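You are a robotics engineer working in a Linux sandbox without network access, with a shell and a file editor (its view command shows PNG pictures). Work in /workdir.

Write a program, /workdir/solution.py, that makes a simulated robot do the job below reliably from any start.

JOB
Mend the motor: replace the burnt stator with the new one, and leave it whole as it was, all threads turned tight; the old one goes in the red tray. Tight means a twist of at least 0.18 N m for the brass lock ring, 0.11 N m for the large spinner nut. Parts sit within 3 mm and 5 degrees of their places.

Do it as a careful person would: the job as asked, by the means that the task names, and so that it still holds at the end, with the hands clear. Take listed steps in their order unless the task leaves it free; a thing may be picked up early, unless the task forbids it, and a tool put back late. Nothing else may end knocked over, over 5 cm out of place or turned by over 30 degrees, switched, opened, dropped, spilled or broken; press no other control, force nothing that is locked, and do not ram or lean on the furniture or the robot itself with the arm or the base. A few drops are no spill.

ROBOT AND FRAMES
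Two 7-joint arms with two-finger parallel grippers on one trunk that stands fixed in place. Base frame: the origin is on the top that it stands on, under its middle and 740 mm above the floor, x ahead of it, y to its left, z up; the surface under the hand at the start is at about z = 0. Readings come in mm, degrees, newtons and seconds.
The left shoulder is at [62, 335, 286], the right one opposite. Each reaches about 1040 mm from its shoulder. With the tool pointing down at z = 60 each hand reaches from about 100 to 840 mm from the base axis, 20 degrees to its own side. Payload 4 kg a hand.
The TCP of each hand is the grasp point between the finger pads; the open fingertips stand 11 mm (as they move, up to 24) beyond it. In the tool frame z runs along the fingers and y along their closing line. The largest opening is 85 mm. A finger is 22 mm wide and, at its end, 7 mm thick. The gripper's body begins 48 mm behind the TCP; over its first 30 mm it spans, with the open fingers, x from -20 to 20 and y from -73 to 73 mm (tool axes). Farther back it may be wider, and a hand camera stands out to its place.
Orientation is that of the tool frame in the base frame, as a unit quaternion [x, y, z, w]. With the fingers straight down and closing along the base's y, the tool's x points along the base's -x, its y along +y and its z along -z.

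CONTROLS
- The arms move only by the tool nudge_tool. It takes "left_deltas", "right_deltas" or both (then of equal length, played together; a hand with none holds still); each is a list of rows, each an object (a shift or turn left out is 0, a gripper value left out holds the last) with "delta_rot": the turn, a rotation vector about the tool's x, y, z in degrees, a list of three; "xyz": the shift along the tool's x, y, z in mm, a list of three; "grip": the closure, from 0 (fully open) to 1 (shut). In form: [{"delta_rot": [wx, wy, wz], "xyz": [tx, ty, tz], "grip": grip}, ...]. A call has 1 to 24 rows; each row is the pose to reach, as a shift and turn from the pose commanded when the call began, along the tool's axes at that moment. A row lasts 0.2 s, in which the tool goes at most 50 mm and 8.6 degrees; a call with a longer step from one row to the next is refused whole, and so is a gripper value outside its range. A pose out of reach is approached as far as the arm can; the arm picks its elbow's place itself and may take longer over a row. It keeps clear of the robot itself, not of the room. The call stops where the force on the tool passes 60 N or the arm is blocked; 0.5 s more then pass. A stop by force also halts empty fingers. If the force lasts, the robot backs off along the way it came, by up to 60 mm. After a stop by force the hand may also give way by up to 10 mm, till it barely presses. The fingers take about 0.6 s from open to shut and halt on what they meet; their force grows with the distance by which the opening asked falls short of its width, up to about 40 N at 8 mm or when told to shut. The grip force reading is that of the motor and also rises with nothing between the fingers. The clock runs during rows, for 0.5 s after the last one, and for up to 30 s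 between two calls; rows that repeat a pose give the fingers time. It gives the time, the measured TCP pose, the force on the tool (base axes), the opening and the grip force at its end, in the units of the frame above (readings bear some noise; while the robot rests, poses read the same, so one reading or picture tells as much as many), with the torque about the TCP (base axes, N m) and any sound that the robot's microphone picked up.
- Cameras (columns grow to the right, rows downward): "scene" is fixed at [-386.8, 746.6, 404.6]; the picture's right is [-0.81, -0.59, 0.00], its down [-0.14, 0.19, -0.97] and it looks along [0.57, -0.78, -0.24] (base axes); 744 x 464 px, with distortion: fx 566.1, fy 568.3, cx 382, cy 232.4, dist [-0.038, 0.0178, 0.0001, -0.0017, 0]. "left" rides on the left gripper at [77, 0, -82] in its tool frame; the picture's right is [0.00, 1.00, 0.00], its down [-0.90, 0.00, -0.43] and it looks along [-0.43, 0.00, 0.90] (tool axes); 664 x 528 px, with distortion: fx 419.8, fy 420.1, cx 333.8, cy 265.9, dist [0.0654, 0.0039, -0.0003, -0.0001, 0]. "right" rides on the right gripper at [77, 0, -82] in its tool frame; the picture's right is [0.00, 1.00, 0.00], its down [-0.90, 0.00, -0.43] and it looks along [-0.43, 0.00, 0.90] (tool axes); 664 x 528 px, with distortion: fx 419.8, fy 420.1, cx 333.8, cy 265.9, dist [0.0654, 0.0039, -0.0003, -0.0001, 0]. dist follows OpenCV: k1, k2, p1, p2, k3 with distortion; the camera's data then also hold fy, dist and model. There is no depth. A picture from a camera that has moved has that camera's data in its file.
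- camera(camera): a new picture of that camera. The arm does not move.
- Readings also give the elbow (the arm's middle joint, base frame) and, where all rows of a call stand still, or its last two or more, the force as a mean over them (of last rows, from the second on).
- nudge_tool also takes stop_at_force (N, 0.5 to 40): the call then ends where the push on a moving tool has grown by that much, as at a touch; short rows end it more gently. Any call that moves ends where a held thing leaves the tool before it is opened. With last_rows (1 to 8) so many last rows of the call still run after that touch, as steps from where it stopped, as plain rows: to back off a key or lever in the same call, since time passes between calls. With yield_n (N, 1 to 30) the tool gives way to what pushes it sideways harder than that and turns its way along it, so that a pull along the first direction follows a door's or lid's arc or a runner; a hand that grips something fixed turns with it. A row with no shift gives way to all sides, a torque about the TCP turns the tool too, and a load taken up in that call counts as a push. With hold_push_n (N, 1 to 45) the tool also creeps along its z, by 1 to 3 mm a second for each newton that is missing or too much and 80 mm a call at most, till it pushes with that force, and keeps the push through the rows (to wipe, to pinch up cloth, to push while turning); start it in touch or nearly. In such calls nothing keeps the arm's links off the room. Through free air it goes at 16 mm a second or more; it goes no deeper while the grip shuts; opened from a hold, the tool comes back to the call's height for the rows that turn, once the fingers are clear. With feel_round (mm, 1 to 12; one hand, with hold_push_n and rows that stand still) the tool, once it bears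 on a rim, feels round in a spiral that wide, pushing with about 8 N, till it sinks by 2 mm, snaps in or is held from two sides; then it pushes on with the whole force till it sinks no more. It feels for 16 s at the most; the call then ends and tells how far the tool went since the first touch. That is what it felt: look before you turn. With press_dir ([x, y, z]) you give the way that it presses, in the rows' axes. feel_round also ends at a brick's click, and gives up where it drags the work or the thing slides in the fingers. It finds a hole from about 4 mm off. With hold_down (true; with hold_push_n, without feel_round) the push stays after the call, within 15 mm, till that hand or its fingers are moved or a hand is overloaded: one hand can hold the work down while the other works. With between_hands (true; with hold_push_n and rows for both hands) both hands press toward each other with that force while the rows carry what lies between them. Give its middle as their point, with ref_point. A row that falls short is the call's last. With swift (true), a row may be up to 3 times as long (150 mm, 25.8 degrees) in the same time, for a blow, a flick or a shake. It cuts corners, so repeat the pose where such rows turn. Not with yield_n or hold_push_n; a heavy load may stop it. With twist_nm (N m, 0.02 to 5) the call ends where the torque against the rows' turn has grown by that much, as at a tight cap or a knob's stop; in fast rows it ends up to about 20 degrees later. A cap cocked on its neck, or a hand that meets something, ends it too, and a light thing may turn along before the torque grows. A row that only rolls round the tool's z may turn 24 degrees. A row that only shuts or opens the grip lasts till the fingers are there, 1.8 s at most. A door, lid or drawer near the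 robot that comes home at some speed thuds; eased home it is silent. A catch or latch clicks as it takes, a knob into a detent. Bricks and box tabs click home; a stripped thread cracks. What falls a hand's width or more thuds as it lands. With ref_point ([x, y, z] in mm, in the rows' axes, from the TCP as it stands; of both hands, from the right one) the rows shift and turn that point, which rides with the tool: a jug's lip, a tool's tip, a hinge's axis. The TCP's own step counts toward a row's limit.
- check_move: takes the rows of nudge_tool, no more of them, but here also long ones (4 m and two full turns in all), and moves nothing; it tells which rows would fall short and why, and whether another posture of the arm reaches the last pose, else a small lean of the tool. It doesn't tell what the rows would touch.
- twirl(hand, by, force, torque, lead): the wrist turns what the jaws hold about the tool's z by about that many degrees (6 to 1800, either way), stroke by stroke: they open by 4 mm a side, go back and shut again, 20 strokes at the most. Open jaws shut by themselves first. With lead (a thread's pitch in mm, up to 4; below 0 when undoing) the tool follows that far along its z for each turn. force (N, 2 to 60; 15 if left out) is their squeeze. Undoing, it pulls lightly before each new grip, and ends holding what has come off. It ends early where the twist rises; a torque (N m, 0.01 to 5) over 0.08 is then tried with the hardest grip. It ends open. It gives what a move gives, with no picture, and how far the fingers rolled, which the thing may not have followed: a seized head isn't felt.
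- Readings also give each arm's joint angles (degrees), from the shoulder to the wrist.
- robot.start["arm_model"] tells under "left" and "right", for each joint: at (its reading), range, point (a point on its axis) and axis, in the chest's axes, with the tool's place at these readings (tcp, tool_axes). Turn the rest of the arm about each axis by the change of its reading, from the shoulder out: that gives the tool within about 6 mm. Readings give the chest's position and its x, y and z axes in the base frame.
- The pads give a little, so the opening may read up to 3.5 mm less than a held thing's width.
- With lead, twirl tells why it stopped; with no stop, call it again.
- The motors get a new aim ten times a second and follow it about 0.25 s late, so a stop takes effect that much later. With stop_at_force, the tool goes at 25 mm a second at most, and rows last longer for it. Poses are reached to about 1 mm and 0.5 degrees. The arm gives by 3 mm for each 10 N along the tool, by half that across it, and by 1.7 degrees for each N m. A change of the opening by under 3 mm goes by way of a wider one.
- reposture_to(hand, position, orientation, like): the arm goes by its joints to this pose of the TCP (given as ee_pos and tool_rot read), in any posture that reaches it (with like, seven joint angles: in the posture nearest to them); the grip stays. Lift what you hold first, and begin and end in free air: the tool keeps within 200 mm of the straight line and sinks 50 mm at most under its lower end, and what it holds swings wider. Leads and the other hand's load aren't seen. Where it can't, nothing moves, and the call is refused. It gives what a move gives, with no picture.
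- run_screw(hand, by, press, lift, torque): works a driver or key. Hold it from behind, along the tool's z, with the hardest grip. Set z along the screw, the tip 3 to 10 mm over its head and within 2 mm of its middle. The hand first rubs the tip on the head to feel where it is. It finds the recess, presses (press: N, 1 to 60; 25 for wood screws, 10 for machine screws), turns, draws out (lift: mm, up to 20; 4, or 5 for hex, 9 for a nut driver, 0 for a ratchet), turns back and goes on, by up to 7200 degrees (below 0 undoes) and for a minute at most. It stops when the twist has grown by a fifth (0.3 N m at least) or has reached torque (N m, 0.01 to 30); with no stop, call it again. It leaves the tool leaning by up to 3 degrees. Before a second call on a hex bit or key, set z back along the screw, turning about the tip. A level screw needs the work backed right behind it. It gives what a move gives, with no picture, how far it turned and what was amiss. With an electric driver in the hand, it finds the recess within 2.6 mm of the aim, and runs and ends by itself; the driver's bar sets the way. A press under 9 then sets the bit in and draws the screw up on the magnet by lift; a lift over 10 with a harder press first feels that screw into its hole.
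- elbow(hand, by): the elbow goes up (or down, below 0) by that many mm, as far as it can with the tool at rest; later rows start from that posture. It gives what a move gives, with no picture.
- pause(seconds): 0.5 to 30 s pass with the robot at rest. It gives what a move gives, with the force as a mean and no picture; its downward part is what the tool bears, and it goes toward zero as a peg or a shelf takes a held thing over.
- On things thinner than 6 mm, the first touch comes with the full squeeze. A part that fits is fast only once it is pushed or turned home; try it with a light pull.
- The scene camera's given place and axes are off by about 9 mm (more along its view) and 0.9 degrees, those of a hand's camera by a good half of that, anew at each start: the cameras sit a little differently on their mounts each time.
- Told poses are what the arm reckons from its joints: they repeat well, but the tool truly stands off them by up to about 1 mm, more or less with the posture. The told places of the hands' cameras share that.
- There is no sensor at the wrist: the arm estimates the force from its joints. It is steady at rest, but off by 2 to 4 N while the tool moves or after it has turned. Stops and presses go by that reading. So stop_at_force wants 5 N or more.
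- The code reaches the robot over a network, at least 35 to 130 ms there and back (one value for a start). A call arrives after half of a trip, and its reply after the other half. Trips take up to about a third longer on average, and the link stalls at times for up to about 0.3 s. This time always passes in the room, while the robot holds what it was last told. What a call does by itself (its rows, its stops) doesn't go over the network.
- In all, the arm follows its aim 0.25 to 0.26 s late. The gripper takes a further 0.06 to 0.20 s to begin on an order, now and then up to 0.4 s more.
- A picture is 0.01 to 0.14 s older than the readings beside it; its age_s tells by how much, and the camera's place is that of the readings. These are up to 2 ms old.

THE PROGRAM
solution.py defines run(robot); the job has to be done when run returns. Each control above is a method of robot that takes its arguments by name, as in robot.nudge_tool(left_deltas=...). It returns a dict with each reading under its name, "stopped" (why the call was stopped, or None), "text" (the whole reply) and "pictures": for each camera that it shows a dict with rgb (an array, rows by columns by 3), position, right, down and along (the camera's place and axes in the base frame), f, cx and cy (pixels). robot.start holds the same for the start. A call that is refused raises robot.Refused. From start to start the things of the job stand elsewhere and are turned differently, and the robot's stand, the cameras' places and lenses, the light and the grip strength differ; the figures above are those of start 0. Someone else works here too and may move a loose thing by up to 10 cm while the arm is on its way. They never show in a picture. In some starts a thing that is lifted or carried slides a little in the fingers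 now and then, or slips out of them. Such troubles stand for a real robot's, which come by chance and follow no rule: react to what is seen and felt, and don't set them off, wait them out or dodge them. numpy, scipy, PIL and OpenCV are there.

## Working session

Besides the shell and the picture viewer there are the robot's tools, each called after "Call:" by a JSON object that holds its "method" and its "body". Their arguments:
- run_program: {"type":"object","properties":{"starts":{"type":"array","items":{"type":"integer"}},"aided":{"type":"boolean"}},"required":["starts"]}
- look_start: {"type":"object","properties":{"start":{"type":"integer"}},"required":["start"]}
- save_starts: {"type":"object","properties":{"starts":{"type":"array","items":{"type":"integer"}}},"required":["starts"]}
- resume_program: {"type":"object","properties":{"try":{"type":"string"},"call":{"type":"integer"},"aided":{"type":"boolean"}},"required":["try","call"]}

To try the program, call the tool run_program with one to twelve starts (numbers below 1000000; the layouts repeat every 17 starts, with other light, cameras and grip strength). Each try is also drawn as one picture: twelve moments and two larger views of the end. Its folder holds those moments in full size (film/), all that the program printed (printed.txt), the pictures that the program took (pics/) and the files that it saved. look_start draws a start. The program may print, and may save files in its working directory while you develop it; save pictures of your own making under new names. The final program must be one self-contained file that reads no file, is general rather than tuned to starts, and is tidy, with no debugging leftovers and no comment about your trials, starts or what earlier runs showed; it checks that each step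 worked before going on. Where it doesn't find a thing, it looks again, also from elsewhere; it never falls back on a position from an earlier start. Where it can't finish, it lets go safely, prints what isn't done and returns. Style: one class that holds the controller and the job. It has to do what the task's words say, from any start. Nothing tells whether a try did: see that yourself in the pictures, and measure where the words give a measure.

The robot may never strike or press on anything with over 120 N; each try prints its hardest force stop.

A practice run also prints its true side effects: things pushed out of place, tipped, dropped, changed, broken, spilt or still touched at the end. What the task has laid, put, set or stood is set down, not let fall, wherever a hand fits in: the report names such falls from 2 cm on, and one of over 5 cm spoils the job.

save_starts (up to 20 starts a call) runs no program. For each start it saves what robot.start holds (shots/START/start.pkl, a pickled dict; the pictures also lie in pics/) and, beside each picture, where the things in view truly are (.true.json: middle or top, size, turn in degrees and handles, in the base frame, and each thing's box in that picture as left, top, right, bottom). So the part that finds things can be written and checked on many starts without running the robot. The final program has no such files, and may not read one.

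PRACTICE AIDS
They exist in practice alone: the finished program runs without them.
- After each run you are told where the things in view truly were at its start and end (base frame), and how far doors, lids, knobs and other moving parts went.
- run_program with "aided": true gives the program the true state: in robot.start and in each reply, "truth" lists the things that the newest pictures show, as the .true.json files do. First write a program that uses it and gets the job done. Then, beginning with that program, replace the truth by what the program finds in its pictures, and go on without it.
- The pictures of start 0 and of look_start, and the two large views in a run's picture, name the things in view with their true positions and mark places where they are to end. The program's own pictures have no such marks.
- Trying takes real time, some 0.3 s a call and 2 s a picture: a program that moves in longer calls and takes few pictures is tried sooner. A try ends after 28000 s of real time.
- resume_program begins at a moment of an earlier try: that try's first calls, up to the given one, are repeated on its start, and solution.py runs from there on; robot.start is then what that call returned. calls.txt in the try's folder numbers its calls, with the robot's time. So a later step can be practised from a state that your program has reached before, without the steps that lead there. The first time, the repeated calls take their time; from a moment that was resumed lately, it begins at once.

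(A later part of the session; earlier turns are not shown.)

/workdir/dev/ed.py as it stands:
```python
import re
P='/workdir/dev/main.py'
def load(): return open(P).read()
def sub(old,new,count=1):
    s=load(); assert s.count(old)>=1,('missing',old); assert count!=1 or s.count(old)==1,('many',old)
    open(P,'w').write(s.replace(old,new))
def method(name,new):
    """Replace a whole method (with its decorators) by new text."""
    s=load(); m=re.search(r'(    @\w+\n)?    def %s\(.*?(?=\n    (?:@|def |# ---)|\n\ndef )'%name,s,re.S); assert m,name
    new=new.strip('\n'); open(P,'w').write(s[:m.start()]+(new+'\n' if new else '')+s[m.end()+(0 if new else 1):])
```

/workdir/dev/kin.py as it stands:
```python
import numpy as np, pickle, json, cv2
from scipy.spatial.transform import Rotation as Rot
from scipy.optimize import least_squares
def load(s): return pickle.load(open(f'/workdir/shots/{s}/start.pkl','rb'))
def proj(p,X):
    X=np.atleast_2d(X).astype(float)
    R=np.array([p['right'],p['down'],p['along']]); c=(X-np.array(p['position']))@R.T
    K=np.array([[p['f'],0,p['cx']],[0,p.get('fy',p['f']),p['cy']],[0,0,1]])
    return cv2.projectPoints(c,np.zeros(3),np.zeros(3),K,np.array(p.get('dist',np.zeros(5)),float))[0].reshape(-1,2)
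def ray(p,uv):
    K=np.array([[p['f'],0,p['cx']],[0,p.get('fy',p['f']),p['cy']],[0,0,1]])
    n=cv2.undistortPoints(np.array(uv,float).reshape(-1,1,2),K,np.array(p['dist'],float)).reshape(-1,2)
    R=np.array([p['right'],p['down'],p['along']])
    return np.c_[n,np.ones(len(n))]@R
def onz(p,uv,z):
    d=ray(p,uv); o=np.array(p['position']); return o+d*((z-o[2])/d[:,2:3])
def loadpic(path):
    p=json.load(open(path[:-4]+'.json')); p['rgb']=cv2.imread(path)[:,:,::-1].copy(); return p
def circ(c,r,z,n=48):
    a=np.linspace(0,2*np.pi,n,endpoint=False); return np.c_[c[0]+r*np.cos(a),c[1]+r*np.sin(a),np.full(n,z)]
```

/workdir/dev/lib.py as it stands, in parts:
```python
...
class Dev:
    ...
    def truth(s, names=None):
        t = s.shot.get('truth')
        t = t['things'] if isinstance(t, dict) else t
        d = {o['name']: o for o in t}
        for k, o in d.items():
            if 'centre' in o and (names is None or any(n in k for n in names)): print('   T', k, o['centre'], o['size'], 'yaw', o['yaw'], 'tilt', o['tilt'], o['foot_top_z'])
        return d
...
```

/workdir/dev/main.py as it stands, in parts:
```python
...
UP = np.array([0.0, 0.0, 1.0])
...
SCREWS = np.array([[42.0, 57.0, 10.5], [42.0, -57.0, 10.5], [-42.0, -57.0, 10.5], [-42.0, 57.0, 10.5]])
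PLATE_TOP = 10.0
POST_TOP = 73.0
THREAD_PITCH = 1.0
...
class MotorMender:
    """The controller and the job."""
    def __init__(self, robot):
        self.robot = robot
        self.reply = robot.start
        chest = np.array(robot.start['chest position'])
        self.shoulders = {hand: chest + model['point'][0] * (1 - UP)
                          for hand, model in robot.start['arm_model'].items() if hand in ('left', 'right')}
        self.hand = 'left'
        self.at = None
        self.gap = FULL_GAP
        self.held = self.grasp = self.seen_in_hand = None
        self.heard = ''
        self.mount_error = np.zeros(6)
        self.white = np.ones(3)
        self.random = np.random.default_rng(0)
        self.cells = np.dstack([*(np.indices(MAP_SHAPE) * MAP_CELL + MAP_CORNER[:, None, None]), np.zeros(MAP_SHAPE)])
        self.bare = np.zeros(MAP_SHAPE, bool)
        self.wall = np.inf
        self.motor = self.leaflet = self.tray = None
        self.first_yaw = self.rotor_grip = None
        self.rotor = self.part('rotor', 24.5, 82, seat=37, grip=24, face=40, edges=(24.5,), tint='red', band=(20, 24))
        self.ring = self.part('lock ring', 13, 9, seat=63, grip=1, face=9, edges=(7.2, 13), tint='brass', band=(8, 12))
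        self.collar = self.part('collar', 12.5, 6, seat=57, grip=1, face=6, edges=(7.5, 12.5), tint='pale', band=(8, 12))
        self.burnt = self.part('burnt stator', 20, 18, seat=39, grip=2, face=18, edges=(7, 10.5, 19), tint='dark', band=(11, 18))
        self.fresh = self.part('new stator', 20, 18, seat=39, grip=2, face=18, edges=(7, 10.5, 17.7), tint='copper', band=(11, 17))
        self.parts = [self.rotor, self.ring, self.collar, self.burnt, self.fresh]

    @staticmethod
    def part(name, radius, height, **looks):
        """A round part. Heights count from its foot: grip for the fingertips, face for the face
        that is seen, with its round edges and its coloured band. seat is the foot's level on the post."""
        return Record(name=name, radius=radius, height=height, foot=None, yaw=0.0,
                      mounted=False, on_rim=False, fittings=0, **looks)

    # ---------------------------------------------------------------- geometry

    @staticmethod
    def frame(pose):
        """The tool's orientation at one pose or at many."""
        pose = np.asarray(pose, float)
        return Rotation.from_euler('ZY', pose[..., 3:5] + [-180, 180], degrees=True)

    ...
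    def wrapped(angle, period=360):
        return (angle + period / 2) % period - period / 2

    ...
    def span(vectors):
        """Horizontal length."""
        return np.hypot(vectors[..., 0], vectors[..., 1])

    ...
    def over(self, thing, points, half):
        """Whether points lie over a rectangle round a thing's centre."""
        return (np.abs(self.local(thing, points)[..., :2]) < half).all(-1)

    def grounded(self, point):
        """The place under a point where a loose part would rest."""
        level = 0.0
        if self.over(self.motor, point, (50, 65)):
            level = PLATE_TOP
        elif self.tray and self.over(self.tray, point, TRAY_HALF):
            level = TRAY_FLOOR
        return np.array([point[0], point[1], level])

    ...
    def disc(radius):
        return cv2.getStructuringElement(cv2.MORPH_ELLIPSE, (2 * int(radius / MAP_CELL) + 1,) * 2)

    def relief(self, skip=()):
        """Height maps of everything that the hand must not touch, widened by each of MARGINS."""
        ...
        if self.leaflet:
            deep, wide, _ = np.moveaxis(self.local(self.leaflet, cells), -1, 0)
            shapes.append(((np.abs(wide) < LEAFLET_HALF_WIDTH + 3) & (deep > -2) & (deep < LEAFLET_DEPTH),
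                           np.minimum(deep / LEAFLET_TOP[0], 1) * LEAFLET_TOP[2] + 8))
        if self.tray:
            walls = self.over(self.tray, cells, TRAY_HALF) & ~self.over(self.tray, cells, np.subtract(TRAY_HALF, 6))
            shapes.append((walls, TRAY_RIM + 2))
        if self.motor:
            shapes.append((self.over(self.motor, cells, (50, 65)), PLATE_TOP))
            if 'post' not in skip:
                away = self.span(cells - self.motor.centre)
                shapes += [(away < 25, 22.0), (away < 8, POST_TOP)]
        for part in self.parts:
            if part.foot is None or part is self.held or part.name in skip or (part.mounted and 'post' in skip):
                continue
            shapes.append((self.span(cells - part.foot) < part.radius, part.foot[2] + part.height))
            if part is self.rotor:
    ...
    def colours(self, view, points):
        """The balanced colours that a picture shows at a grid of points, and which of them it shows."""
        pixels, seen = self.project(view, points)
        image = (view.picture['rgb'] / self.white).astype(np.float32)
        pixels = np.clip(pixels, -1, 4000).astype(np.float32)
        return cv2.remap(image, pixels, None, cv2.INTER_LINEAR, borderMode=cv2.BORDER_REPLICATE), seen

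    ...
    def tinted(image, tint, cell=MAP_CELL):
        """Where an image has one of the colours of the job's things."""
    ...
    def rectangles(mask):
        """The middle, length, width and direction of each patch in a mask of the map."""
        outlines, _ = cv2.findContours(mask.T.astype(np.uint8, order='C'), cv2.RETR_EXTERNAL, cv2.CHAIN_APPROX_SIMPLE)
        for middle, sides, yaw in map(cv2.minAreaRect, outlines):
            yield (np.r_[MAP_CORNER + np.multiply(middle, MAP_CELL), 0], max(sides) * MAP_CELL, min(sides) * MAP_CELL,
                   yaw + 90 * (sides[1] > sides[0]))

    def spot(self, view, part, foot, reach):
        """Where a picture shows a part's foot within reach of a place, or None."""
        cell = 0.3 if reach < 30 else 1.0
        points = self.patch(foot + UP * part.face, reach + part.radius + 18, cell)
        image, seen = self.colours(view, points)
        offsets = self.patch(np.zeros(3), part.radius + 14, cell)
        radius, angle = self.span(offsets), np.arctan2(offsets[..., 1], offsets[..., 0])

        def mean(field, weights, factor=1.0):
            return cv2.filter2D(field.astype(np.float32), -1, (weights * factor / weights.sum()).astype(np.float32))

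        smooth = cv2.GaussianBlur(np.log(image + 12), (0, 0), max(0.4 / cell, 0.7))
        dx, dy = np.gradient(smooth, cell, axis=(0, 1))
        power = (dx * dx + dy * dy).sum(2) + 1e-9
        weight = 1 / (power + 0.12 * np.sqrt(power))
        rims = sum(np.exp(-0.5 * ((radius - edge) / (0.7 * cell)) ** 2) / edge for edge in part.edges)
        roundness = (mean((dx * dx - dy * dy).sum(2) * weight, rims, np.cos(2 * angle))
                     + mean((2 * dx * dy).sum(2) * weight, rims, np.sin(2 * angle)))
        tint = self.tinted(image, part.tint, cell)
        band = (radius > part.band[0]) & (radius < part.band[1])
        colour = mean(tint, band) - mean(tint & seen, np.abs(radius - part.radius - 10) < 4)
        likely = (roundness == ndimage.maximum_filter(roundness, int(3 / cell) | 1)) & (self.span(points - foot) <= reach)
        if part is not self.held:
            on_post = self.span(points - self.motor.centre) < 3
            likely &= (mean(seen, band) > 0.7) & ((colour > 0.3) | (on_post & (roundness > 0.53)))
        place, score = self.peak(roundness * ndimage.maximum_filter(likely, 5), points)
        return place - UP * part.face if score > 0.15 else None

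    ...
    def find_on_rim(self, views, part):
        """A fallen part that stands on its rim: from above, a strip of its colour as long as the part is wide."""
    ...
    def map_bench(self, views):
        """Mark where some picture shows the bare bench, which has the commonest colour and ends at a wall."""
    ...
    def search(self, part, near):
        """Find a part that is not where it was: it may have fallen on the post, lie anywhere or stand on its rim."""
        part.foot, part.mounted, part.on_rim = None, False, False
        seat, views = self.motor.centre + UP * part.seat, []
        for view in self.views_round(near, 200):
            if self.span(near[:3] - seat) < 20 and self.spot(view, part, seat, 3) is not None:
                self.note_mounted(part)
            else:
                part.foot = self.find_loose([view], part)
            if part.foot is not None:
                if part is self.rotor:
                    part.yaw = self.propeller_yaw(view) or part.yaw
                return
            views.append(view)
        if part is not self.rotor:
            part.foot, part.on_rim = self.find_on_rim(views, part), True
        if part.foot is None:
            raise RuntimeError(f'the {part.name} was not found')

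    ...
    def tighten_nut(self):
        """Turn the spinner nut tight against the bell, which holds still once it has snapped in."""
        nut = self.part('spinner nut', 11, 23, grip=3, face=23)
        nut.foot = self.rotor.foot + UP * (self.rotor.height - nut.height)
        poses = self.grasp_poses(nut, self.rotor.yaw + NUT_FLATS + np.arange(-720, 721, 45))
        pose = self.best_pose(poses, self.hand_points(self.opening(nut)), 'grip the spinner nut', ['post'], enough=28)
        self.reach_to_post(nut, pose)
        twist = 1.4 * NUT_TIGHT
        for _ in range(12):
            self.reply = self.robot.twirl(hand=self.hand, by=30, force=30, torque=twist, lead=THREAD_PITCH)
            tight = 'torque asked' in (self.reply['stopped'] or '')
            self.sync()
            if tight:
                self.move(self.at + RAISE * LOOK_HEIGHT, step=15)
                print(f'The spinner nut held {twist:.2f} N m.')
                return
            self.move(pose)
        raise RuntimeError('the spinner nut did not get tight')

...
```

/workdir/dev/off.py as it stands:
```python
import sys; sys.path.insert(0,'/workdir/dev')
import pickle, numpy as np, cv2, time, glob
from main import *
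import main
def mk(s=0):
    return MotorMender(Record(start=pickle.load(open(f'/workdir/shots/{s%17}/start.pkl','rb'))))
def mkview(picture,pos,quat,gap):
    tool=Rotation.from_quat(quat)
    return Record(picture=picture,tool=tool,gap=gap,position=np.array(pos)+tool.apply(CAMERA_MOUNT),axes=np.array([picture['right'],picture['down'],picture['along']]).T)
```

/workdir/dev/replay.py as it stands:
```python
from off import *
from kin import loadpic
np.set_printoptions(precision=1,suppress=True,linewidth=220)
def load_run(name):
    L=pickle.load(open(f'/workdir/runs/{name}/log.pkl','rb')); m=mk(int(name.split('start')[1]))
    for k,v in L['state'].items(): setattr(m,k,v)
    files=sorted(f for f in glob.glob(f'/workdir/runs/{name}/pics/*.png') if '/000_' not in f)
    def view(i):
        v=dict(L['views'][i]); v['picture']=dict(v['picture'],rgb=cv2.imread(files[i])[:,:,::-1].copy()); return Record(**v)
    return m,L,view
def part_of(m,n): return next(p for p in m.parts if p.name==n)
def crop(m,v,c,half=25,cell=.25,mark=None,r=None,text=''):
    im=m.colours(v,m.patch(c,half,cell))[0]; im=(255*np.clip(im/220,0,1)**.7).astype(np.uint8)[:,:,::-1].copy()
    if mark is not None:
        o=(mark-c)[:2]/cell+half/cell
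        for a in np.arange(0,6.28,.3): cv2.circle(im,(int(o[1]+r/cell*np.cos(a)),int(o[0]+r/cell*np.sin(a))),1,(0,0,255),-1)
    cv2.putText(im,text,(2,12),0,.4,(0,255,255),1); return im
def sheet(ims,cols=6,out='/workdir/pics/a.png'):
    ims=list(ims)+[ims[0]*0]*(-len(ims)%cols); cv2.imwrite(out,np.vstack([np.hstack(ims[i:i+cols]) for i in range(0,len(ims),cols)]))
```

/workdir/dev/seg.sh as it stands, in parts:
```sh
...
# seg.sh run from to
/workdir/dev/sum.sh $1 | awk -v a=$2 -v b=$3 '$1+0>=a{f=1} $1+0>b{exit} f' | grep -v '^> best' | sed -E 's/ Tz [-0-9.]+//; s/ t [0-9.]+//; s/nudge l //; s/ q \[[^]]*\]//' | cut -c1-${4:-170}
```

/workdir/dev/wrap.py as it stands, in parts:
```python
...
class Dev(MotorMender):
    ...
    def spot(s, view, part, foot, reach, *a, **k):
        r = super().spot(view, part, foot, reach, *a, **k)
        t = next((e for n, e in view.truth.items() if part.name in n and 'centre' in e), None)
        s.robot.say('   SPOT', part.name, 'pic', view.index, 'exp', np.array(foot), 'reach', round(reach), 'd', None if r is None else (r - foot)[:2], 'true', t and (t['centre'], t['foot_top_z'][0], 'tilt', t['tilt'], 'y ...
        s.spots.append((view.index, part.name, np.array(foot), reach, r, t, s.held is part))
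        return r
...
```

```bash
cd /workdir; cat > dev/rim.sh <<'E'
#!/bin/bash
for r in "$@"; do echo == $r; awk '/^STAND/{f=1} f' /workdir/runs/$r/log.txt | grep -E "STOOD|FAILED|SPOT (new|lock|collar|burnt)|^> (tip_over|put_)|< find_on" | grep -v -E "reach [0-9]{3} d None" | awk '/^STOOD/{g=1} /^> put_(on|in)/{if(g)print; g=0} g' | sed -E "s/ +SPOT [a-z ]+ pic//; s/'//g; s/\.0\b//g; s/ +/ /g" | cut -c1-150; done
E
chmod +x dev/rim.sh; dev/rim.sh 030_start{3,4,7,11,12,16}
```

```text
== 030_start3
STOOD burnt stator
 17 exp [ 207.2 -260.7 0. ] reach 251 d [ 0.3 70.7] true ([206, -189, 20], -3, tilt, 90, yaw, -83)
 17 exp [ 207.5 -190. 0. ] reach 10 d [-0.5 1. ] true ([206, -189, 20], -3, tilt, 90, yaw, -83)
 18 exp [ 207.1 -189. -0. ] reach 14 d [-4.6 -4.4] true ([206, -189, 20], -3, tilt, 90, yaw, -83)
 19 exp [ 202.5 -193.4 -0. ] reach 14 d [-1.2 4.7] true ([206, -189, 20], -3, tilt, 90, yaw, -83)
 20 exp [ 201.3 -188.7 -0. ] reach 14 d [-1. -1.1] true ([206, -189, 20], -3, tilt, 90, yaw, -83)
 21 exp [ 200.3 -189.8 -0. ] reach 8 d [0.7 2. ] true ([204, -193, 20], -4, tilt, 90, yaw, -35)
> put_aside
> tip_over burnt stator
 22 exp [ 144.2 -105.6 0. ] reach 14 d [ 2.2 -3.3] true ([146, -109, 9], 0, tilt, 0, yaw, -50)
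 23 exp [ 146.4 -109. -0. ] reach 14 d [ 0.2 -0. ] true ([146, -109, 9], 0, tilt, 0, yaw, -50)
 24 exp [ 146.6 -109. 0. ] reach 8 d [0.3 0.3] true ([146, -109, 9], 0, tilt, 0, yaw, -50)
> put_in_tray
STOOD new stator
< find_on_rim [ 172.6 -217.8 0. ]
 40 exp [ 172.6 -217.8 0. ] reach 8 d [-2.5 -3.4] true ([175, -218, 19], -5, tilt, 91, yaw, -156)
> put_aside
> tip_over new stator
 41 exp [ 145. -107.3 0. ] reach 14 d [-0.5 -4. ] true ([144, -111, 9], 0, tilt, 180, yaw, -173)
 42 exp [ 144.4 -111.3 -0. ] reach 14 d [ 0.2 -0.2] true ([144, -111, 9], 0, tilt, 180, yaw, -173)
 43 exp [ 144.7 -111.5 0. ] reach 8 d [ 0. -0.] true ([144, -111, 9], 0, tilt, 180, yaw, -173)
> put_on_post
== 030_start4
STOOD burnt stator
 17 exp [281.2 119. 0. ] reach 251 d [-32.6 48.3] true ([242, 176, 20], -3, tilt, 90, yaw, -56)
 17 exp [248.5 167.3 0. ] reach 10 d [-5.3 7.7] true ([242, 176, 20], -3, tilt, 90, yaw, -56)
 18 exp [243.2 175. -0. ] reach 14 d [ 4.9 -9.1] true ([242, 176, 20], -3, tilt, 90, yaw, -56)
 19 exp [248.2 165.9 -0. ] reach 14 d [0.1 0.2] true ([242, 176, 20], -3, tilt, 90, yaw, -56)
 20 exp [248.3 166.1 -0. ] reach 8 d [-5.4 4.7] true ([239, 174, 19], -5, tilt, 90, yaw, -39)
> put_aside
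> tip_over burnt stator
 21 exp [283.8 118.9 0. ] reach 14 d [-8. -7.5] true ([274, 111, 9], 0, tilt, 180, yaw, 124)
 22 exp [275.8 111.4 -0. ] reach 14 d [-0.2 -0. ] true ([274, 111, 9], 0, tilt, 180, yaw, 124)
 23 exp [275.7 111.4 0. ] reach 8 d [0.7 1.3] true ([274, 111, 9], 0, tilt, 180, yaw, 124)
> put_in_tray
STOOD new stator
< find_on_rim [ 147.4 -184.5 0. ]
 39 exp [ 147.4 -184.5 0. ] reach 8 d [-1.2 3.8] true ([147, -185, 20], -7, tilt, 90, yaw, -81)
> put_aside
> tip_over new stator
 40 exp [258.6 126.8 0. ] reach 14 d [ 1.5 -5.3] true ([259, 122, 9], 0, tilt, 0, yaw, -63)
 41 exp [260.1 121.5 0. ] reach 14 d [0.4 0.1] true ([259, 122, 9], 0, tilt, 0, yaw, -63)
 42 exp [260.5 121.6 0. ] reach 8 d [0.8 0.5] true ([259, 122, 9], 0, tilt, 0, yaw, -63)
> put_on_post
STOOD lock ring
 54 exp [ 172.6 -229.6 0. ] reach 252 d [ 7.6 79.1] true ([178, -150, 12], -5, tilt, 90, yaw, -79)
 54 exp [ 180.2 -150.6 0. ] reach 10 d [0.5 0.2] true ([178, -150, 12], -5, tilt, 90, yaw, -79)
 55 exp [ 180.7 -150.4 0. ] reach 14 d [-0.7 1.2] true ([178, -150, 12], -5, tilt, 90, yaw, -79)
 56 exp [ 180. -149.2 0. ] reach 8 d [ 0.9 -4. ] true ([178, -150, 12], -5, tilt, 90, yaw, -76)
> put_aside
> tip_over lock ring
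 57 exp [ 167. -113.7 0. ] reach 14 d [-1.7 -1.7] true ([164, -116, 5], 0, tilt, 0, yaw, -9)
 58 exp [ 165.3 -115.5 -0. ] reach 14 d [ 0. -0.3] true ([164, -116, 5], 0, tilt, 0, yaw, -9)
 59 exp [ 165.3 -115.8 0. ] reach 8 d [ 0.4 -0.5] true ([164, -116, 5], 0, tilt, 0, yaw, -9)
> put_on_post
== 030_start7
STOOD new stator
 26 exp [289.9 57. 0. ] reach 399 d [-234.1 -160. ] true ([50, -110, 20], -5, tilt, 90, yaw, 145)
 26 exp [ 55.8 -103. 0. ] reach 10 d [-0.5 -0.6] true ([50, -110, 20], -5, tilt, 90, yaw, 145)
 27 exp [ 55.3 -103.6 0. ] reach 14 d None true ([50, -110, 20], -5, tilt, 90, yaw, 145)
 32 exp [289.5 56.8 0. ] reach 400 d [-234.2 -160.8] true ([50, -110, 20], -5, tilt, 90, yaw, 145)
 32 exp [ 55.2 -104. 0. ] reach 10 d [-0.4 -0.2] true ([50, -110, 20], -5, tilt, 90, yaw, 145)
 33 exp [ 54.8 -104.2 0. ] reach 14 d None true ([50, -110, 20], -5, tilt, 90, yaw, 145)
 38 exp [289. 56.5 0. ] reach 399 d [-233.8 -158.6] true ([50, -110, 20], -5, tilt, 90, yaw, 145)
 38 exp [ 55.2 -102.1 0. ] reach 10 d [0.9 1. ] true ([50, -110, 20], -5, tilt, 90, yaw, 145)
 39 exp [ 56.1 -101.1 -0. ] reach 14 d None true ([50, -110, 20], -5, tilt, 90, yaw, 145)
 44 exp [290.2 57.6 0. ] reach 399 d [-235.1 -160.8] true ([50, -110, 20], -5, tilt, 90, yaw, 145)
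 44 exp [ 55.1 -103.2 0. ] reach 10 d [0.5 2.3] true ([50, -110, 20], -5, tilt, 90, yaw, 145)
 45 exp [ 55.5 -100.9 -0. ] reach 14 d None true ([50, -110, 20], -5, tilt, 90, yaw, 145)
 50 exp [290. 57.2 0. ] reach 399 d [-235. -161.1] true ([50, -110, 20], -5, tilt, 90, yaw, 145)
 50 exp [ 55. -103.9 0. ] reach 10 d [-0.4 0.2] true ([50, -110, 20], -5, tilt, 90, yaw, 145)
 51 exp [ 54.6 -103.7 -0. ] reach 14 d None true ([50, -110, 20], -5, tilt, 90, yaw, 145)
 56 exp [289.9 57.5 0. ] reach 400 d [-234.3 -159.3] true ([50, -110, 20], -5, tilt, 90, yaw, 145)
 56 exp [ 55.6 -101.8 0. ] reach 10 d [-0.1 1.1] true ([50, -110, 20], -5, tilt, 90, yaw, 145)
 57 exp [ 55.5 -100.7 -0. ] reach 14 d None true ([50, -110, 20], -5, tilt, 90, yaw, 145)
 62 exp [290. 57.3 0. ] reach 400 d [-236.2 -160.2] true ([50, -110, 20], -5, tilt, 90, yaw, 145)
 62 exp [ 53.8 -103. 0. ] reach 10 d [-0.7 -0.5] true ([50, -110, 20], -5, tilt, 90, yaw, 145)
== 030_start11
STOOD burnt stator
 17 exp [ 244.2 -275.4 0. ] reach 252 d [-41.7 77. ] true ([207, -200, 20], -8, tilt, 90, yaw, -100)
 17 exp [ 202.5 -198.4 0. ] reach 10 d [ 0.3 -2.4] true ([207, -200, 20], -8, tilt, 90, yaw, -100)
 18 exp [ 202.8 -200.8 -0. ] reach 14 d [-0.4 -7.2] true ([207, -200, 20], -8, tilt, 90, yaw, -100)
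 19 exp [ 202.4 -208. -0. ] reach 14 d [0.3 0.3] true ([207, -200, 20], -8, tilt, 90, yaw, -100)
 20 exp [ 202.7 -207.7 -0. ] reach 8 d [-1.8 4.7] true ([201, -201, 20], -9, tilt, 90, yaw, -75)
> put_aside
> tip_over burnt stator
 21 exp [ 170. -189.4 0. ] reach 14 d [-1.4 5.7] true ([169, -184, 9], 0, tilt, 0, yaw, -30)
 22 exp [ 168.6 -183.8 0. ] reach 14 d [-0.1 -0. ] true ([169, -184, 9], 0, tilt, 0, yaw, -30)
 23 exp [ 168.5 -183.8 0. ] reach 8 d [ 0.3 -0.6] true ([169, -184, 9], 0, tilt, 0, yaw, -30)
> put_in_tray
STOOD new stator
 37 exp [ 353.5 -199.6 0. ] reach 400 d [ 103.7 -286.4] true ([163, -173, 20], -8, tilt, 90, yaw, 27)
 37 exp [ 457.2 -486. 0. ] reach 10 d [4.2 7.3] true ([163, -173, 20], -8, tilt, 90, yaw, 27)
 38 exp [ 461.3 -478.7 0. ] reach 14 d None true ([163, -173, 20], -8, tilt, 90, yaw, 27)
== 030_start12
STOOD burnt stator
 17 exp [ 184.3 -219.1 0. ] reach 252 d [-13. 61.7] true ([175, -161, 20], -8, tilt, 90, yaw, -147)
 17 exp [ 171.3 -157.4 0. ] reach 10 d [-0.1 -1.2] true ([175, -161, 20], -8, tilt, 90, yaw, -147)
 18 exp [ 171.2 -158.6 -0. ] reach 14 d [2.5 6.7] true ([175, -161, 20], -8, tilt, 90, yaw, -147)
 19 exp [ 173.7 -151.9 -0. ] reach 14 d [-0.7 -0.4] true ([175, -161, 20], -8, tilt, 90, yaw, -147)
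 20 exp [ 173.1 -152.3 -0. ] reach 8 d None true ([175, -161, 20], -8, tilt, 90, yaw, -148)
> put_in_tray
STOOD new stator
< find_on_rim [ 145. -177. 0.]
 36 exp [ 145. -177. 0.] reach 8 d [-6.2 -3.9] true ([146, -176, 19], -5, tilt, 90, yaw, 40)
> put_aside
> tip_over new stator
 37 exp [ 108.4 -147.5 0. ] reach 14 d [ 0.6 -2.9] true ([109, -151, 9], 0, tilt, 180, yaw, -66)
 38 exp [ 109. -150.4 0. ] reach 14 d [-0.5 -0.1] true ([109, -151, 9], 0, tilt, 180, yaw, -66)
 39 exp [ 108.5 -150.6 0. ] reach 8 d [-0.6 -0.7] true ([108, -151, 9], 0, tilt, 180, yaw, -65)
> put_on_post
== 030_start16
STOOD burnt stator
 17 exp [ 347.7 -322.1 0. ] reach 252 d [-44.2 59.2] true ([304, -261, 20], -8, tilt, 90, yaw, -65)
 17 exp [ 303.6 -262.9 0. ] reach 10 d [ 2.8 -5.1] true ([304, -261, 20], -8, tilt, 90, yaw, -65)
 18 exp [ 306.3 -268. 0. ] reach 14 d [-1.2 5.3] true ([304, -261, 20], -8, tilt, 90, yaw, -65)
 19 exp [ 305.1 -262.7 0. ] reach 14 d [ 2.4 -6.1] true ([304, -261, 20], -8, tilt, 90, yaw, -65)
 20 exp [ 307.5 -268.8 -0. ] reach 14 d [2.9 0.7] true ([304, -261, 20], -8, tilt, 90, yaw, -65)
 21 exp [ 310.4 -268.1 -0. ] reach 8 d [-2. 4.1] true ([307, -260, 19], -9, tilt, 90, yaw, -68)
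> put_aside
> tip_over burnt stator
 22 exp [ 235.2 -241.1 0. ] reach 14 d [-2.1 8. ] true ([233, -233, 9], 0, tilt, 0, yaw, -23)
 23 exp [ 233.1 -233.1 0. ] reach 14 d [-0.1 0.1] true ([233, -233, 9], 0, tilt, 0, yaw, -23)
 24 exp [ 232.9 -233. -0. ] reach 8 d [ 0.3 -0.3] true ([233, -233, 9], 0, tilt, 0, yaw, -22)
> put_in_tray
STOOD collar
 35 exp [ 281.1 -202.5 0. ] reach 252 d [-175.1 156.1] true ([227, -230, 12], -5, tilt, 90, yaw, -106)
 35 exp [105.9 -46.5 0. ] reach 10 d [ 1.7 -0.3] true ([227, -230, 12], -5, tilt, 90, yaw, -106)
 36 exp [107.7 -46.7 -0. ] reach 14 d None true None
 37 exp [ 117.4 -123.9 0. ] reach 251 d [40.1 50.2] true None
 37 exp [157.5 -73.7 0. ] reach 10 d [-0.2 -0.4] true None
```

```bash
cd /workdir/dev; export OMP_NUM_THREADS=1; cat > t15.py <<'E'
from replay import *
import os
from multiprocessing import Pool
def one(d):
    n=os.path.basename(d); m,L,view=load_run(n); out=[]
    pk=MotorMender.peak; last=[0]
    def peak(score,points):
        r=pk(score,points); last[0]=r[1]; return r
    m.peak=peak
    for i,name,foot,reach,r,t,held in L['spots']:
        if held or r is None: continue
        p=part_of(m,name); r=m.spot(view(i),p,foot,reach)
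        if r is None: continue
        kind='none' if t is None else 'false' if m.span(r-t['centre'])>25 else 'rim' if 45<t['tilt']<135 else 'flat'
        out.append((name,'far' if reach>30 else str(reach),kind,round(last[0],2),n,i))
    return out
cv2.setNumThreads(0)
with Pool(2) as P: R=sum(P.map(one,sorted(glob.glob('/workdir/runs/02[46789]_*')+glob.glob('/workdir/runs/03*'))),[])
from collections import defaultdict
D=defaultdict(list)
for r in R: D[r[:3]].append(r[3:])
for k in sorted(D):
    v=sorted(D[k]); print(k,len(v),[x[0] for x in v[:5]],'..',[x[0] for x in v[-4:]],v[0][1:] if k[2]=='flat' else v[-1][1:])
E
python3 t15.py; grep -A12 "STAND collar" ../runs/030_start3/log.txt | cut -c1-150 | tail -3; tail -22 ../runs/030_start3/log.txt | sed -E 's/ Tz [-0-9.]+//; s/ t [0-9.]+//; s/nudge l //' | cut -c1-170
```

```text
('burnt stator', '10', 'flat') 1 [0.7] .. [0.7] ('027_start52', 14)
('burnt stator', '10', 'rim') 5 [0.22, 0.26, 0.27, 0.28, 0.28] .. [0.26, 0.27, 0.28, 0.28] ('030_start4', 17)
('burnt stator', '14', 'flat') 68 [0.66, 0.67, 0.68, 0.68, 0.68] .. [0.76, 0.76, 0.76, 0.77] ('024_start50', 15)
('burnt stator', '14', 'rim') 13 [0.19, 0.2, 0.21, 0.23, 0.24] .. [0.26, 0.29, 0.31, 0.31] ('030_start4', 19)
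('burnt stator', 'far', 'flat') 1 [0.69] .. [0.69] ('027_start52', 14)
('burnt stator', 'far', 'rim') 5 [0.24, 0.28, 0.29, 0.29, 0.29] .. [0.28, 0.29, 0.29, 0.29] ('030_start4', 17)
('collar', '10', 'false') 2 [0.32, 0.33] .. [0.32, 0.33] ('030_start16', 35)
('collar', '10', 'flat') 6 [0.82, 0.86, 0.87, 0.87, 0.88] .. [0.87, 0.87, 0.88, 0.89] ('027_start53', 22)
('collar', '10', 'none') 1 [0.42] .. [0.42] ('030_start16', 37)
('collar', '14', 'flat') 103 [0.84, 0.84, 0.84, 0.84, 0.84] .. [0.89, 0.9, 0.9, 0.9] ('026_start36', 12)
('collar', '3', 'flat') 40 [0.56, 0.56, 0.56, 0.57, 0.57] .. [0.66, 0.67, 0.68, 0.68] ('024_start21', 28)
('collar', 'far', 'false') 2 [0.27, 0.29] .. [0.27, 0.29] ('030_start16', 35)
('collar', 'far', 'flat') 6 [0.76, 0.77, 0.78, 0.79, 0.8] .. [0.78, 0.79, 0.8, 0.82] ('024_start31', 25)
('collar', 'far', 'none') 1 [0.38] .. [0.38] ('030_start16', 37)
('lock ring', '10', 'flat') 1 [0.86] .. [0.86] ('027_start55', 26)
('lock ring', '10', 'rim') 2 [0.24, 0.25] .. [0.24, 0.25] ('030_start4', 54)
('lock ring', '14', 'flat') 99 [0.68, 0.82, 0.82, 0.85, 0.86] .. [0.9, 0.9, 0.9, 0.9] ('027_start55', 27)
('lock ring', '14', 'rim') 10 [0.22, 0.22, 0.23, 0.23, 0.25] .. [0.27, 0.27, 0.28, 0.28] ('027_start56', 14)
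('lock ring', '3', 'flat') 39 [0.71, 0.75, 0.75, 0.76, 0.77] .. [0.81, 0.81, 0.82, 0.83] ('026_start38', 27)
('lock ring', 'far', 'flat') 1 [0.77] .. [0.77] ('027_start55', 26)
('lock ring', 'far', 'rim') 2 [0.21, 0.22] .. [0.21, 0.22] ('030_start4', 54)
('new stator', '10', 'false') 1 [0.17] .. [0.17] ('030_start11', 37)
('new stator', '10', 'flat') 53 [0.58, 0.59, 0.6, 0.6, 0.6] .. [0.7, 0.72, 0.73, 0.73] ('024_start50', 2)
('new stator', '10', 'rim') 7 [0.16, 0.16, 0.18, 0.18, 0.18] .. [0.18, 0.18, 0.21, 0.25] ('030_start7', 56)
('new stator', '14', 'flat') 64 [0.7, 0.71, 0.71, 0.71, 0.71] .. [0.74, 0.74, 0.74, 0.75] ('024_start26', 16)
('new stator', '3', 'flat') 43 [0.37, 0.37, 0.38, 0.39, 0.39] .. [0.46, 0.47, 0.48, 0.48] ('024_start30', 19)
('new stator', 'far', 'false') 1 [0.17] .. [0.17] ('030_start11', 37)
('new stator', 'far', 'flat') 53 [0.56, 0.57, 0.57, 0.57, 0.58] .. [0.64, 0.64, 0.65, 0.65] ('029_start1', 3)
('new stator', 'far', 'rim') 7 [0.18, 0.18, 0.19, 0.2, 0.21] .. [0.2, 0.21, 0.21, 0.24] ('030_start7', 56)
('rotor', '10', 'flat') 1 [0.56] .. [0.56] ('026_start46', 30)
('rotor', '14', 'flat') 90 [0.46, 0.46, 0.46, 0.47, 0.47] .. [0.57, 0.58, 0.59, 0.6] ('024_start21', 33)
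('rotor', '3', 'flat') 39 [0.48, 0.5, 0.5, 0.5, 0.5] .. [0.58, 0.59, 0.62, 0.63] ('026_start36', 31)
('rotor', 'far', 'flat') 1 [0.49] .. [0.49] ('026_start46', 30)
237 elbow l 0 {'by': 300} t 453.2 [250.5, -86.3, 86.0] az -4.1 F [-1.6, 1.4, -0.2] Tz -0.07 gap 38.9 gf 0.0 q [102, 43, 12, 116, 64, 42, -146] left ha
238 nudge l 5  t 454.8 [250.6, -86.2, 35.6] az -4.1 F [-2.4, 0.8, 0.3] Tz 0.06 gap 38.9 gf 0.0 q [104, 50, 14, 116, 68, 37, -154]
239 nudge l 6 {'stop_at_force': 12} t 456.6 [250.6, -85.8, 25.6] az -4.1 F [-0.1, -2.4, -1.0] Tz 0.08 gap 38.9 gf 0.2 q [103, 52, 13, 116, 71, 38, -15
FAILED there is no room to set the collar down
> put_aside
> best_pose   
< best_pose [251.4 -90.8  25.6  25.9  45. ]
243 6  [250.5, -90.2, 47.4] az 26.1 F [0.0, -1.1, -1.1] gap 24.9 gf 45.0 q [95, 55, 7, 92, 39, 62, -144]
244 elbow l 0 {'by': 300} [250.5, -90.2, 47.6] az 25.9 F [0.1, -0.4, -1.5] gap 24.9 gf 44.9 q [95, 54, 7, 92, 39, 62, -144] left hand out of reach, approached as far as t
245 11 {'stop_at_force': 7} [251.2, -91.1, 41.4] az 25.9 F [0.3, 0.3, 1.5] gap 0.0 gf 36.6 q [95, 55, 7, 92, 39, 62, -144] stopped in row 4 (left hand): the held thing le
246 8 {'stop_at_force': 7} [251.1, -90.6, 24.6] az 26.1 F [-0.4, 0.1, 0.0] gap 0.0 gf 36.4 q [95, 57, 7, 92, 39, 60, -145]
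< put_aside False
> search collar 
247 7  [251.2, -90.5, 150.2] az 26.0 F [-0.3, -0.6, -0.5] gap 0.0 gf 36.0 q [95, 44, 7, 91, 37, 72, -135]
248 1  [251.3, -90.6, 150.0] az 25.9 F [0.1, 0.4, -1.0] gap 85.3 gf 0.1 q [95, 44, 7, 91, 37, 72, -135]
> best_pose   
< best_pose [251.1 -90.6 200.  -65.6   0. ]
249 16  [251.4, -90.6, 200.2] az -65.3 F [1.4, 0.2, 0.1] gap 85.3 gf 0.0 q [40, 32, -39, 92, 22, 64, -19]
250 camera pic 48
   SPOT collar pic 48 exp [ 284.  -160.2    0. ] reach 252 d [132.  109.5] true ([270.0, -65.0, 12.0], -5.0, 'tilt', 90, 'yaw', -60.0)
   SPOT collar pic 48 exp [416.  -50.7   0. ] reach 10 d [0.1 0.7] true ([270.0, -65.0, 12.0], -5.0, 'tilt', 90, 'yaw', -60.0)
> pick_loose collar
> best_pose    
> withdraw
251 4  [251.4, -90.2, 260.0] az -65.3 F [1.4, -0.9, -0.1] gap 85.3 gf 0.0 q [40, 28, -40, 85, 18, 73, -16]
```

```bash
cd /workdir/dev; export OMP_NUM_THREADS=1; cat > /tmp/p.py <<'E'
import sys; sys.path.insert(0,'/workdir/dev')
from ed import *
s=open('/workdir/dev/main.py').read()
a=s.index("        self.rotor = self.part('rotor'"); b=s.index("        self.parts = [")
sub(s[a:b],"""        self.rotor = self.part('rotor', radius=24.5, height=82, seat=37, grip=24,
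                               face=40, edges=(24.5,), roundness=0.3, tint='red', band=(20, 24))
        self.ring = self.part('lock ring', radius=13, height=9, seat=63, grip=1,
                              face=9, edges=(7.2, 13), roundness=0.4, tint='brass', band=(8, 12))
        self.collar = self.part('collar', radius=12.5, height=6, seat=57, grip=1,
                                face=6, edges=(7.5, 12.5), roundness=0.53, tint='pale', band=(8, 12))
        self.burnt = self.part('burnt stator', radius=20, height=18, seat=39, grip=2,
                               face=18, edges=(7, 10.5, 19), roundness=0.42, tint='dark', band=(11, 18))
        self.fresh = self.part('new stator', radius=20, height=18, seat=39, grip=2,
                               face=18, edges=(7, 10.5, 17.7), roundness=0.35, tint='copper', band=(11, 17))
""")
method('part','''    @staticmethod
    def part(name, **measures):
        """A round part. Heights count from its foot: grip for the fingertips, face for the face that is
        seen. That face has round edges, which must show at least so much roundness, and a tinted band.
        seat is the foot's level on the post."""
        return Record(name=name, foot=None, yaw=0.0, mounted=False, on_rim=False, fittings=0, **measures)
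''')
sub("self.part('spinner nut', 11, 23, grip=3, face=23)","self.part('spinner nut', radius=11, height=23, grip=3, face=23)")
sub("""            likely &= (mean(seen, band) > 0.7) & ((colour > 0.3) | (on_post & (roundness > 0.53)))
""","""            likely &= mean(seen, band) > 0.7
            likely &= np.where(on_post, (colour > 0.3) | (roundness > 0.53), (colour > 0.3) & (roundness > part.roundness))
""")
method('find_on_rim','''    def find_askew(self, views, part):
        """A fallen part that leans or stands on its rim: a patch of its colour as long as the part is wide."""
        steepest, found = 0.6, None
        free = (self.bare | self.over(self.motor, self.cells, PLATE_HALF)) & (self.relief()[3] <= PLATE_TOP)
        for view in views:
            image, seen = self.colours(view, self.cells + UP * part.radius)
            tint = (self.tinted(image, part.tint) & seen).astype(np.uint8)
            for middle, length, _, yaw in self.rectangles(cv2.morphologyEx(tint, cv2.MORPH_CLOSE, self.disc(10))):
                slant = self.span(middle - view.position) / view.position[2]
                if slant < steepest and 1.3 < length / part.radius < 2.4 and free[self.span(self.cells - middle) < 4].all():
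                    steepest, found, part.yaw = slant, self.grounded(middle), yaw
        return found
''')
sub("self.find_on_rim(views, part)","self.find_askew(views, part)")
sub("PLATE_TOP = 10.0\n","PLATE_HALF = (50.0, 65.0)\nPLATE_TOP = 10.0\n")
sub("point, (50, 65))","point, PLATE_HALF)")
sub("cells, (50, 65))","cells, PLATE_HALF)")
E
python3 /tmp/p.py; grep -n -B3 -A8 "def part" main.py; cat > t14.py <<'E'
from replay import *
import os
from multiprocessing import Pool
def one(d):
    run=os.path.basename(d); m,L,view=load_run(run); m.map_bench([view(i) for i in range(3)]); out=[]
    for i,name,foot,reach,r,t,held in L['spots']:
        if reach<30 or i<8: continue
        v=view(i)
        for p in m.parts:
            t=next((e for n,e in v.truth.items() if p.name in n and 'centre' in e),None)
            p.t=t; p.foot=None if t is None else np.r_[t['centre'][:2],t['foot_top_z'][0]]
            if p is m.rotor and t: p.yaw=t['yaw']+15
        for p in m.parts[1:]:
            keep,p.foot=p.foot,None; f=m.find_askew([v],p); p.foot=keep
            rim=p.t and 45<p.t['tilt']<135 and m.span(v.position-keep)/v.position[2]<.6
            if f is None:
                if rim: out.append(f'{run} {i} {p.name} MISSED {p.t["centre"]} slant {m.span(v.position-keep)/v.position[2]:.2f}')
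            elif keep is None or m.span(f-keep)>15: out.append(f'{run} {i} {p.name} FALSE {f}')
            elif rim: out.append(f'{run} {i} {p.name} ok {m.span(f-keep):.0f} {m.wrapped(p.yaw-p.t["yaw"],180):.0f}')
    return out[:14]
cv2.setNumThreads(0)
with Pool(2) as P: print('\n'.join(sum(P.map(one,sorted(glob.glob('/workdir/runs/02[4678]_*')+glob.glob('/workdir/runs/03*'))),[])))
E
python3 t14.py
```

```text
90-        self.parts = [self.rotor, self.ring, self.collar, self.burnt, self.fresh]
91-
92-    @staticmethod
93:    def part(name, **measures):
94-        """A round part. Heights count from its foot: grip for the fingertips, face for the face that is
95-        seen. That face has round edges, which must show at least so much roundness, and a tinted band.
96-        seat is the foot's level on the post."""
97-        return Record(name=name, foot=None, yaw=0.0, mounted=False, on_rim=False, fittings=0, **measures)
98-
99-    # ---------------------------------------------------------------- geometry
100-
101-    @staticmethod
024_start21 24 burnt stator FALSE [ 177. -136.    0.]
024_start31 12 collar FALSE [-14.6 -93.8   0. ]
024_start31 12 burnt stator FALSE [ 103. -235.    0.]
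024_start35 25 collar FALSE [126. -49.  10.]
027_start55 26 collar FALSE [ 90.1 -93.7   0. ]
027_start56 10 lock ring ok 4 -5
027_start56 10 collar FALSE [ 39.6 -88.8   0. ]
028_start54 18 new stator ok 6 2
028_start54 19 new stator ok 6 -4
028_start54 20 new stator MISSED [92.0, -157.0, 19.0] slant 0.20
028_start54 21 new stator ok 1 1
028_start54 22 collar FALSE [195.  51.  10.]
028_start54 25 burnt stator FALSE [507. 296.   0.]
028_start54 26 new stator MISSED [92.0, -157.0, 19.0] slant 0.26
028_start54 27 burnt stator FALSE [ 123.6 -325.5    0. ]
028_start54 27 new stator ok 6 -22
028_start56 18 burnt stator FALSE [109.4 -54.6   0. ]
030_start11 17 collar FALSE [ 139.4 -333.6    0. ]
030_start11 17 burnt stator MISSED [207.0, -200.0, 20.0] slant 0.30
030_start11 28 collar FALSE [  55.4 -136.8    0. ]
030_start11 28 burnt stator FALSE [ 171.  -181.9    0. ]
030_start11 28 new stator ok 5 -2
030_start11 29 collar FALSE [ 197.  -135.6    0. ]
030_start11 29 new stator MISSED [163.0, -173.0, 20.0] slant 0.26
030_start11 30 new stator ok 1 -0
030_start11 31 collar FALSE [145.  99.  10.]
030_start11 31 new stator MISSED [163.0, -173.0, 20.0] slant 0.04
030_start11 32 collar FALSE [145. 101.  10.]
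030_start11 32 burnt stator FALSE [409.6 263.3   0. ]
030_start11 32 new stator MISSED [163.0, -173.0, 20.0] slant 0.55
030_start11 35 collar FALSE [147.8 103.2  10. ]
030_start12 17 collar FALSE [ 93. -95.   0.]
030_start12 17 burnt stator MISSED [175.0, -161.0, 20.0] slant 0.21
030_start12 25 collar FALSE [ 91.2 -96.9   0. ]
030_start12 25 new stator ok 2 1
030_start12 26 new stator ok 1 1
030_start12 27 new stator ok 1 1
030_start12 28 new stator MISSED [144.0, -175.0, 20.0] slant 0.06
030_start12 29 collar FALSE [195.  52.  10.]
030_start12 29 new stator MISSED [144.0, -175.0, 20.0] slant 0.57
030_start12 30 collar FALSE [219.2 297.9   0. ]
030_start12 30 burnt stator FALSE [523.2 506.7   0. ]
030_start12 31 collar FALSE [182.2 454.4   0. ]
030_start12 31 burnt stator MISSED [432.0, 368.0, 24.0] slant 0.06
030_start12 32 burnt stator FALSE [497.6 298.3   0. ]
030_start16 17 burnt stator ok 3 9
030_start16 34 collar ok 1 0
030_start16 35 collar ok 2 -2
030_start3 17 burnt stator FALSE [ 334.9 -188.     0. ]
030_start3 29 new stator ok 7 2
030_start3 30 new stator ok 3 -3
030_start3 31 new stator MISSED [176.0, -224.0, 19.0] slant 0.24
030_start3 32 burnt stator FALSE [213.   5.   0.]
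030_start3 32 new stator ok 7 -4
030_start3 37 new stator ok 7 5
030_start3 38 new stator ok 7 -3
030_start3 48 collar ok 2 -3
030_start4 17 collar FALSE [142. 201.   0.]
030_start4 17 burnt stator ok 3 7
030_start4 28 new stator ok 3 1
030_start4 29 new stator ok 7 0
030_start4 30 new stator ok 6 0
030_start4 31 new stator MISSED [141.0, -186.0, 20.0] slant 0.08
030_start4 32 collar FALSE [197.  50.  10.]
030_start4 32 new stator MISSED [141.0, -186.0, 20.0] slant 0.59
030_start4 35 collar FALSE [195.  50.  10.]
030_start4 35 burnt stator FALSE [178.  69.   0.]
030_start4 36 new stator ok 5 -3
030_start4 37 burnt stator FALSE [ 121.9 -325.2    0. ]
030_start4 37 new stator ok 8 14
030_start4 54 lock ring ok 1 0
030_start7 22 new stator ok 6 -7
030_start7 23 new stator ok 7 3
030_start7 24 burnt stator FALSE [167. -70.   0.]
030_start7 24 new stator ok 7 -1
030_start7 25 new stator MISSED [50.0, -110.0, 20.0] slant 0.25
030_start7 28 new stator ok 7 -2
030_start7 29 new stator ok 7 3
030_start7 30 burnt stator FALSE [169. -70.   0.]
030_start7 30 new stator ok 3 1
030_start7 31 new stator MISSED [50.0, -110.0, 20.0] slant 0.25
030_start7 34 new stator ok 7 -2
030_start7 35 new stator ok 7 5
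030_start7 36 burnt stator FALSE [168. -69.   0.]
030_start7 36 new stator ok 7 1
```

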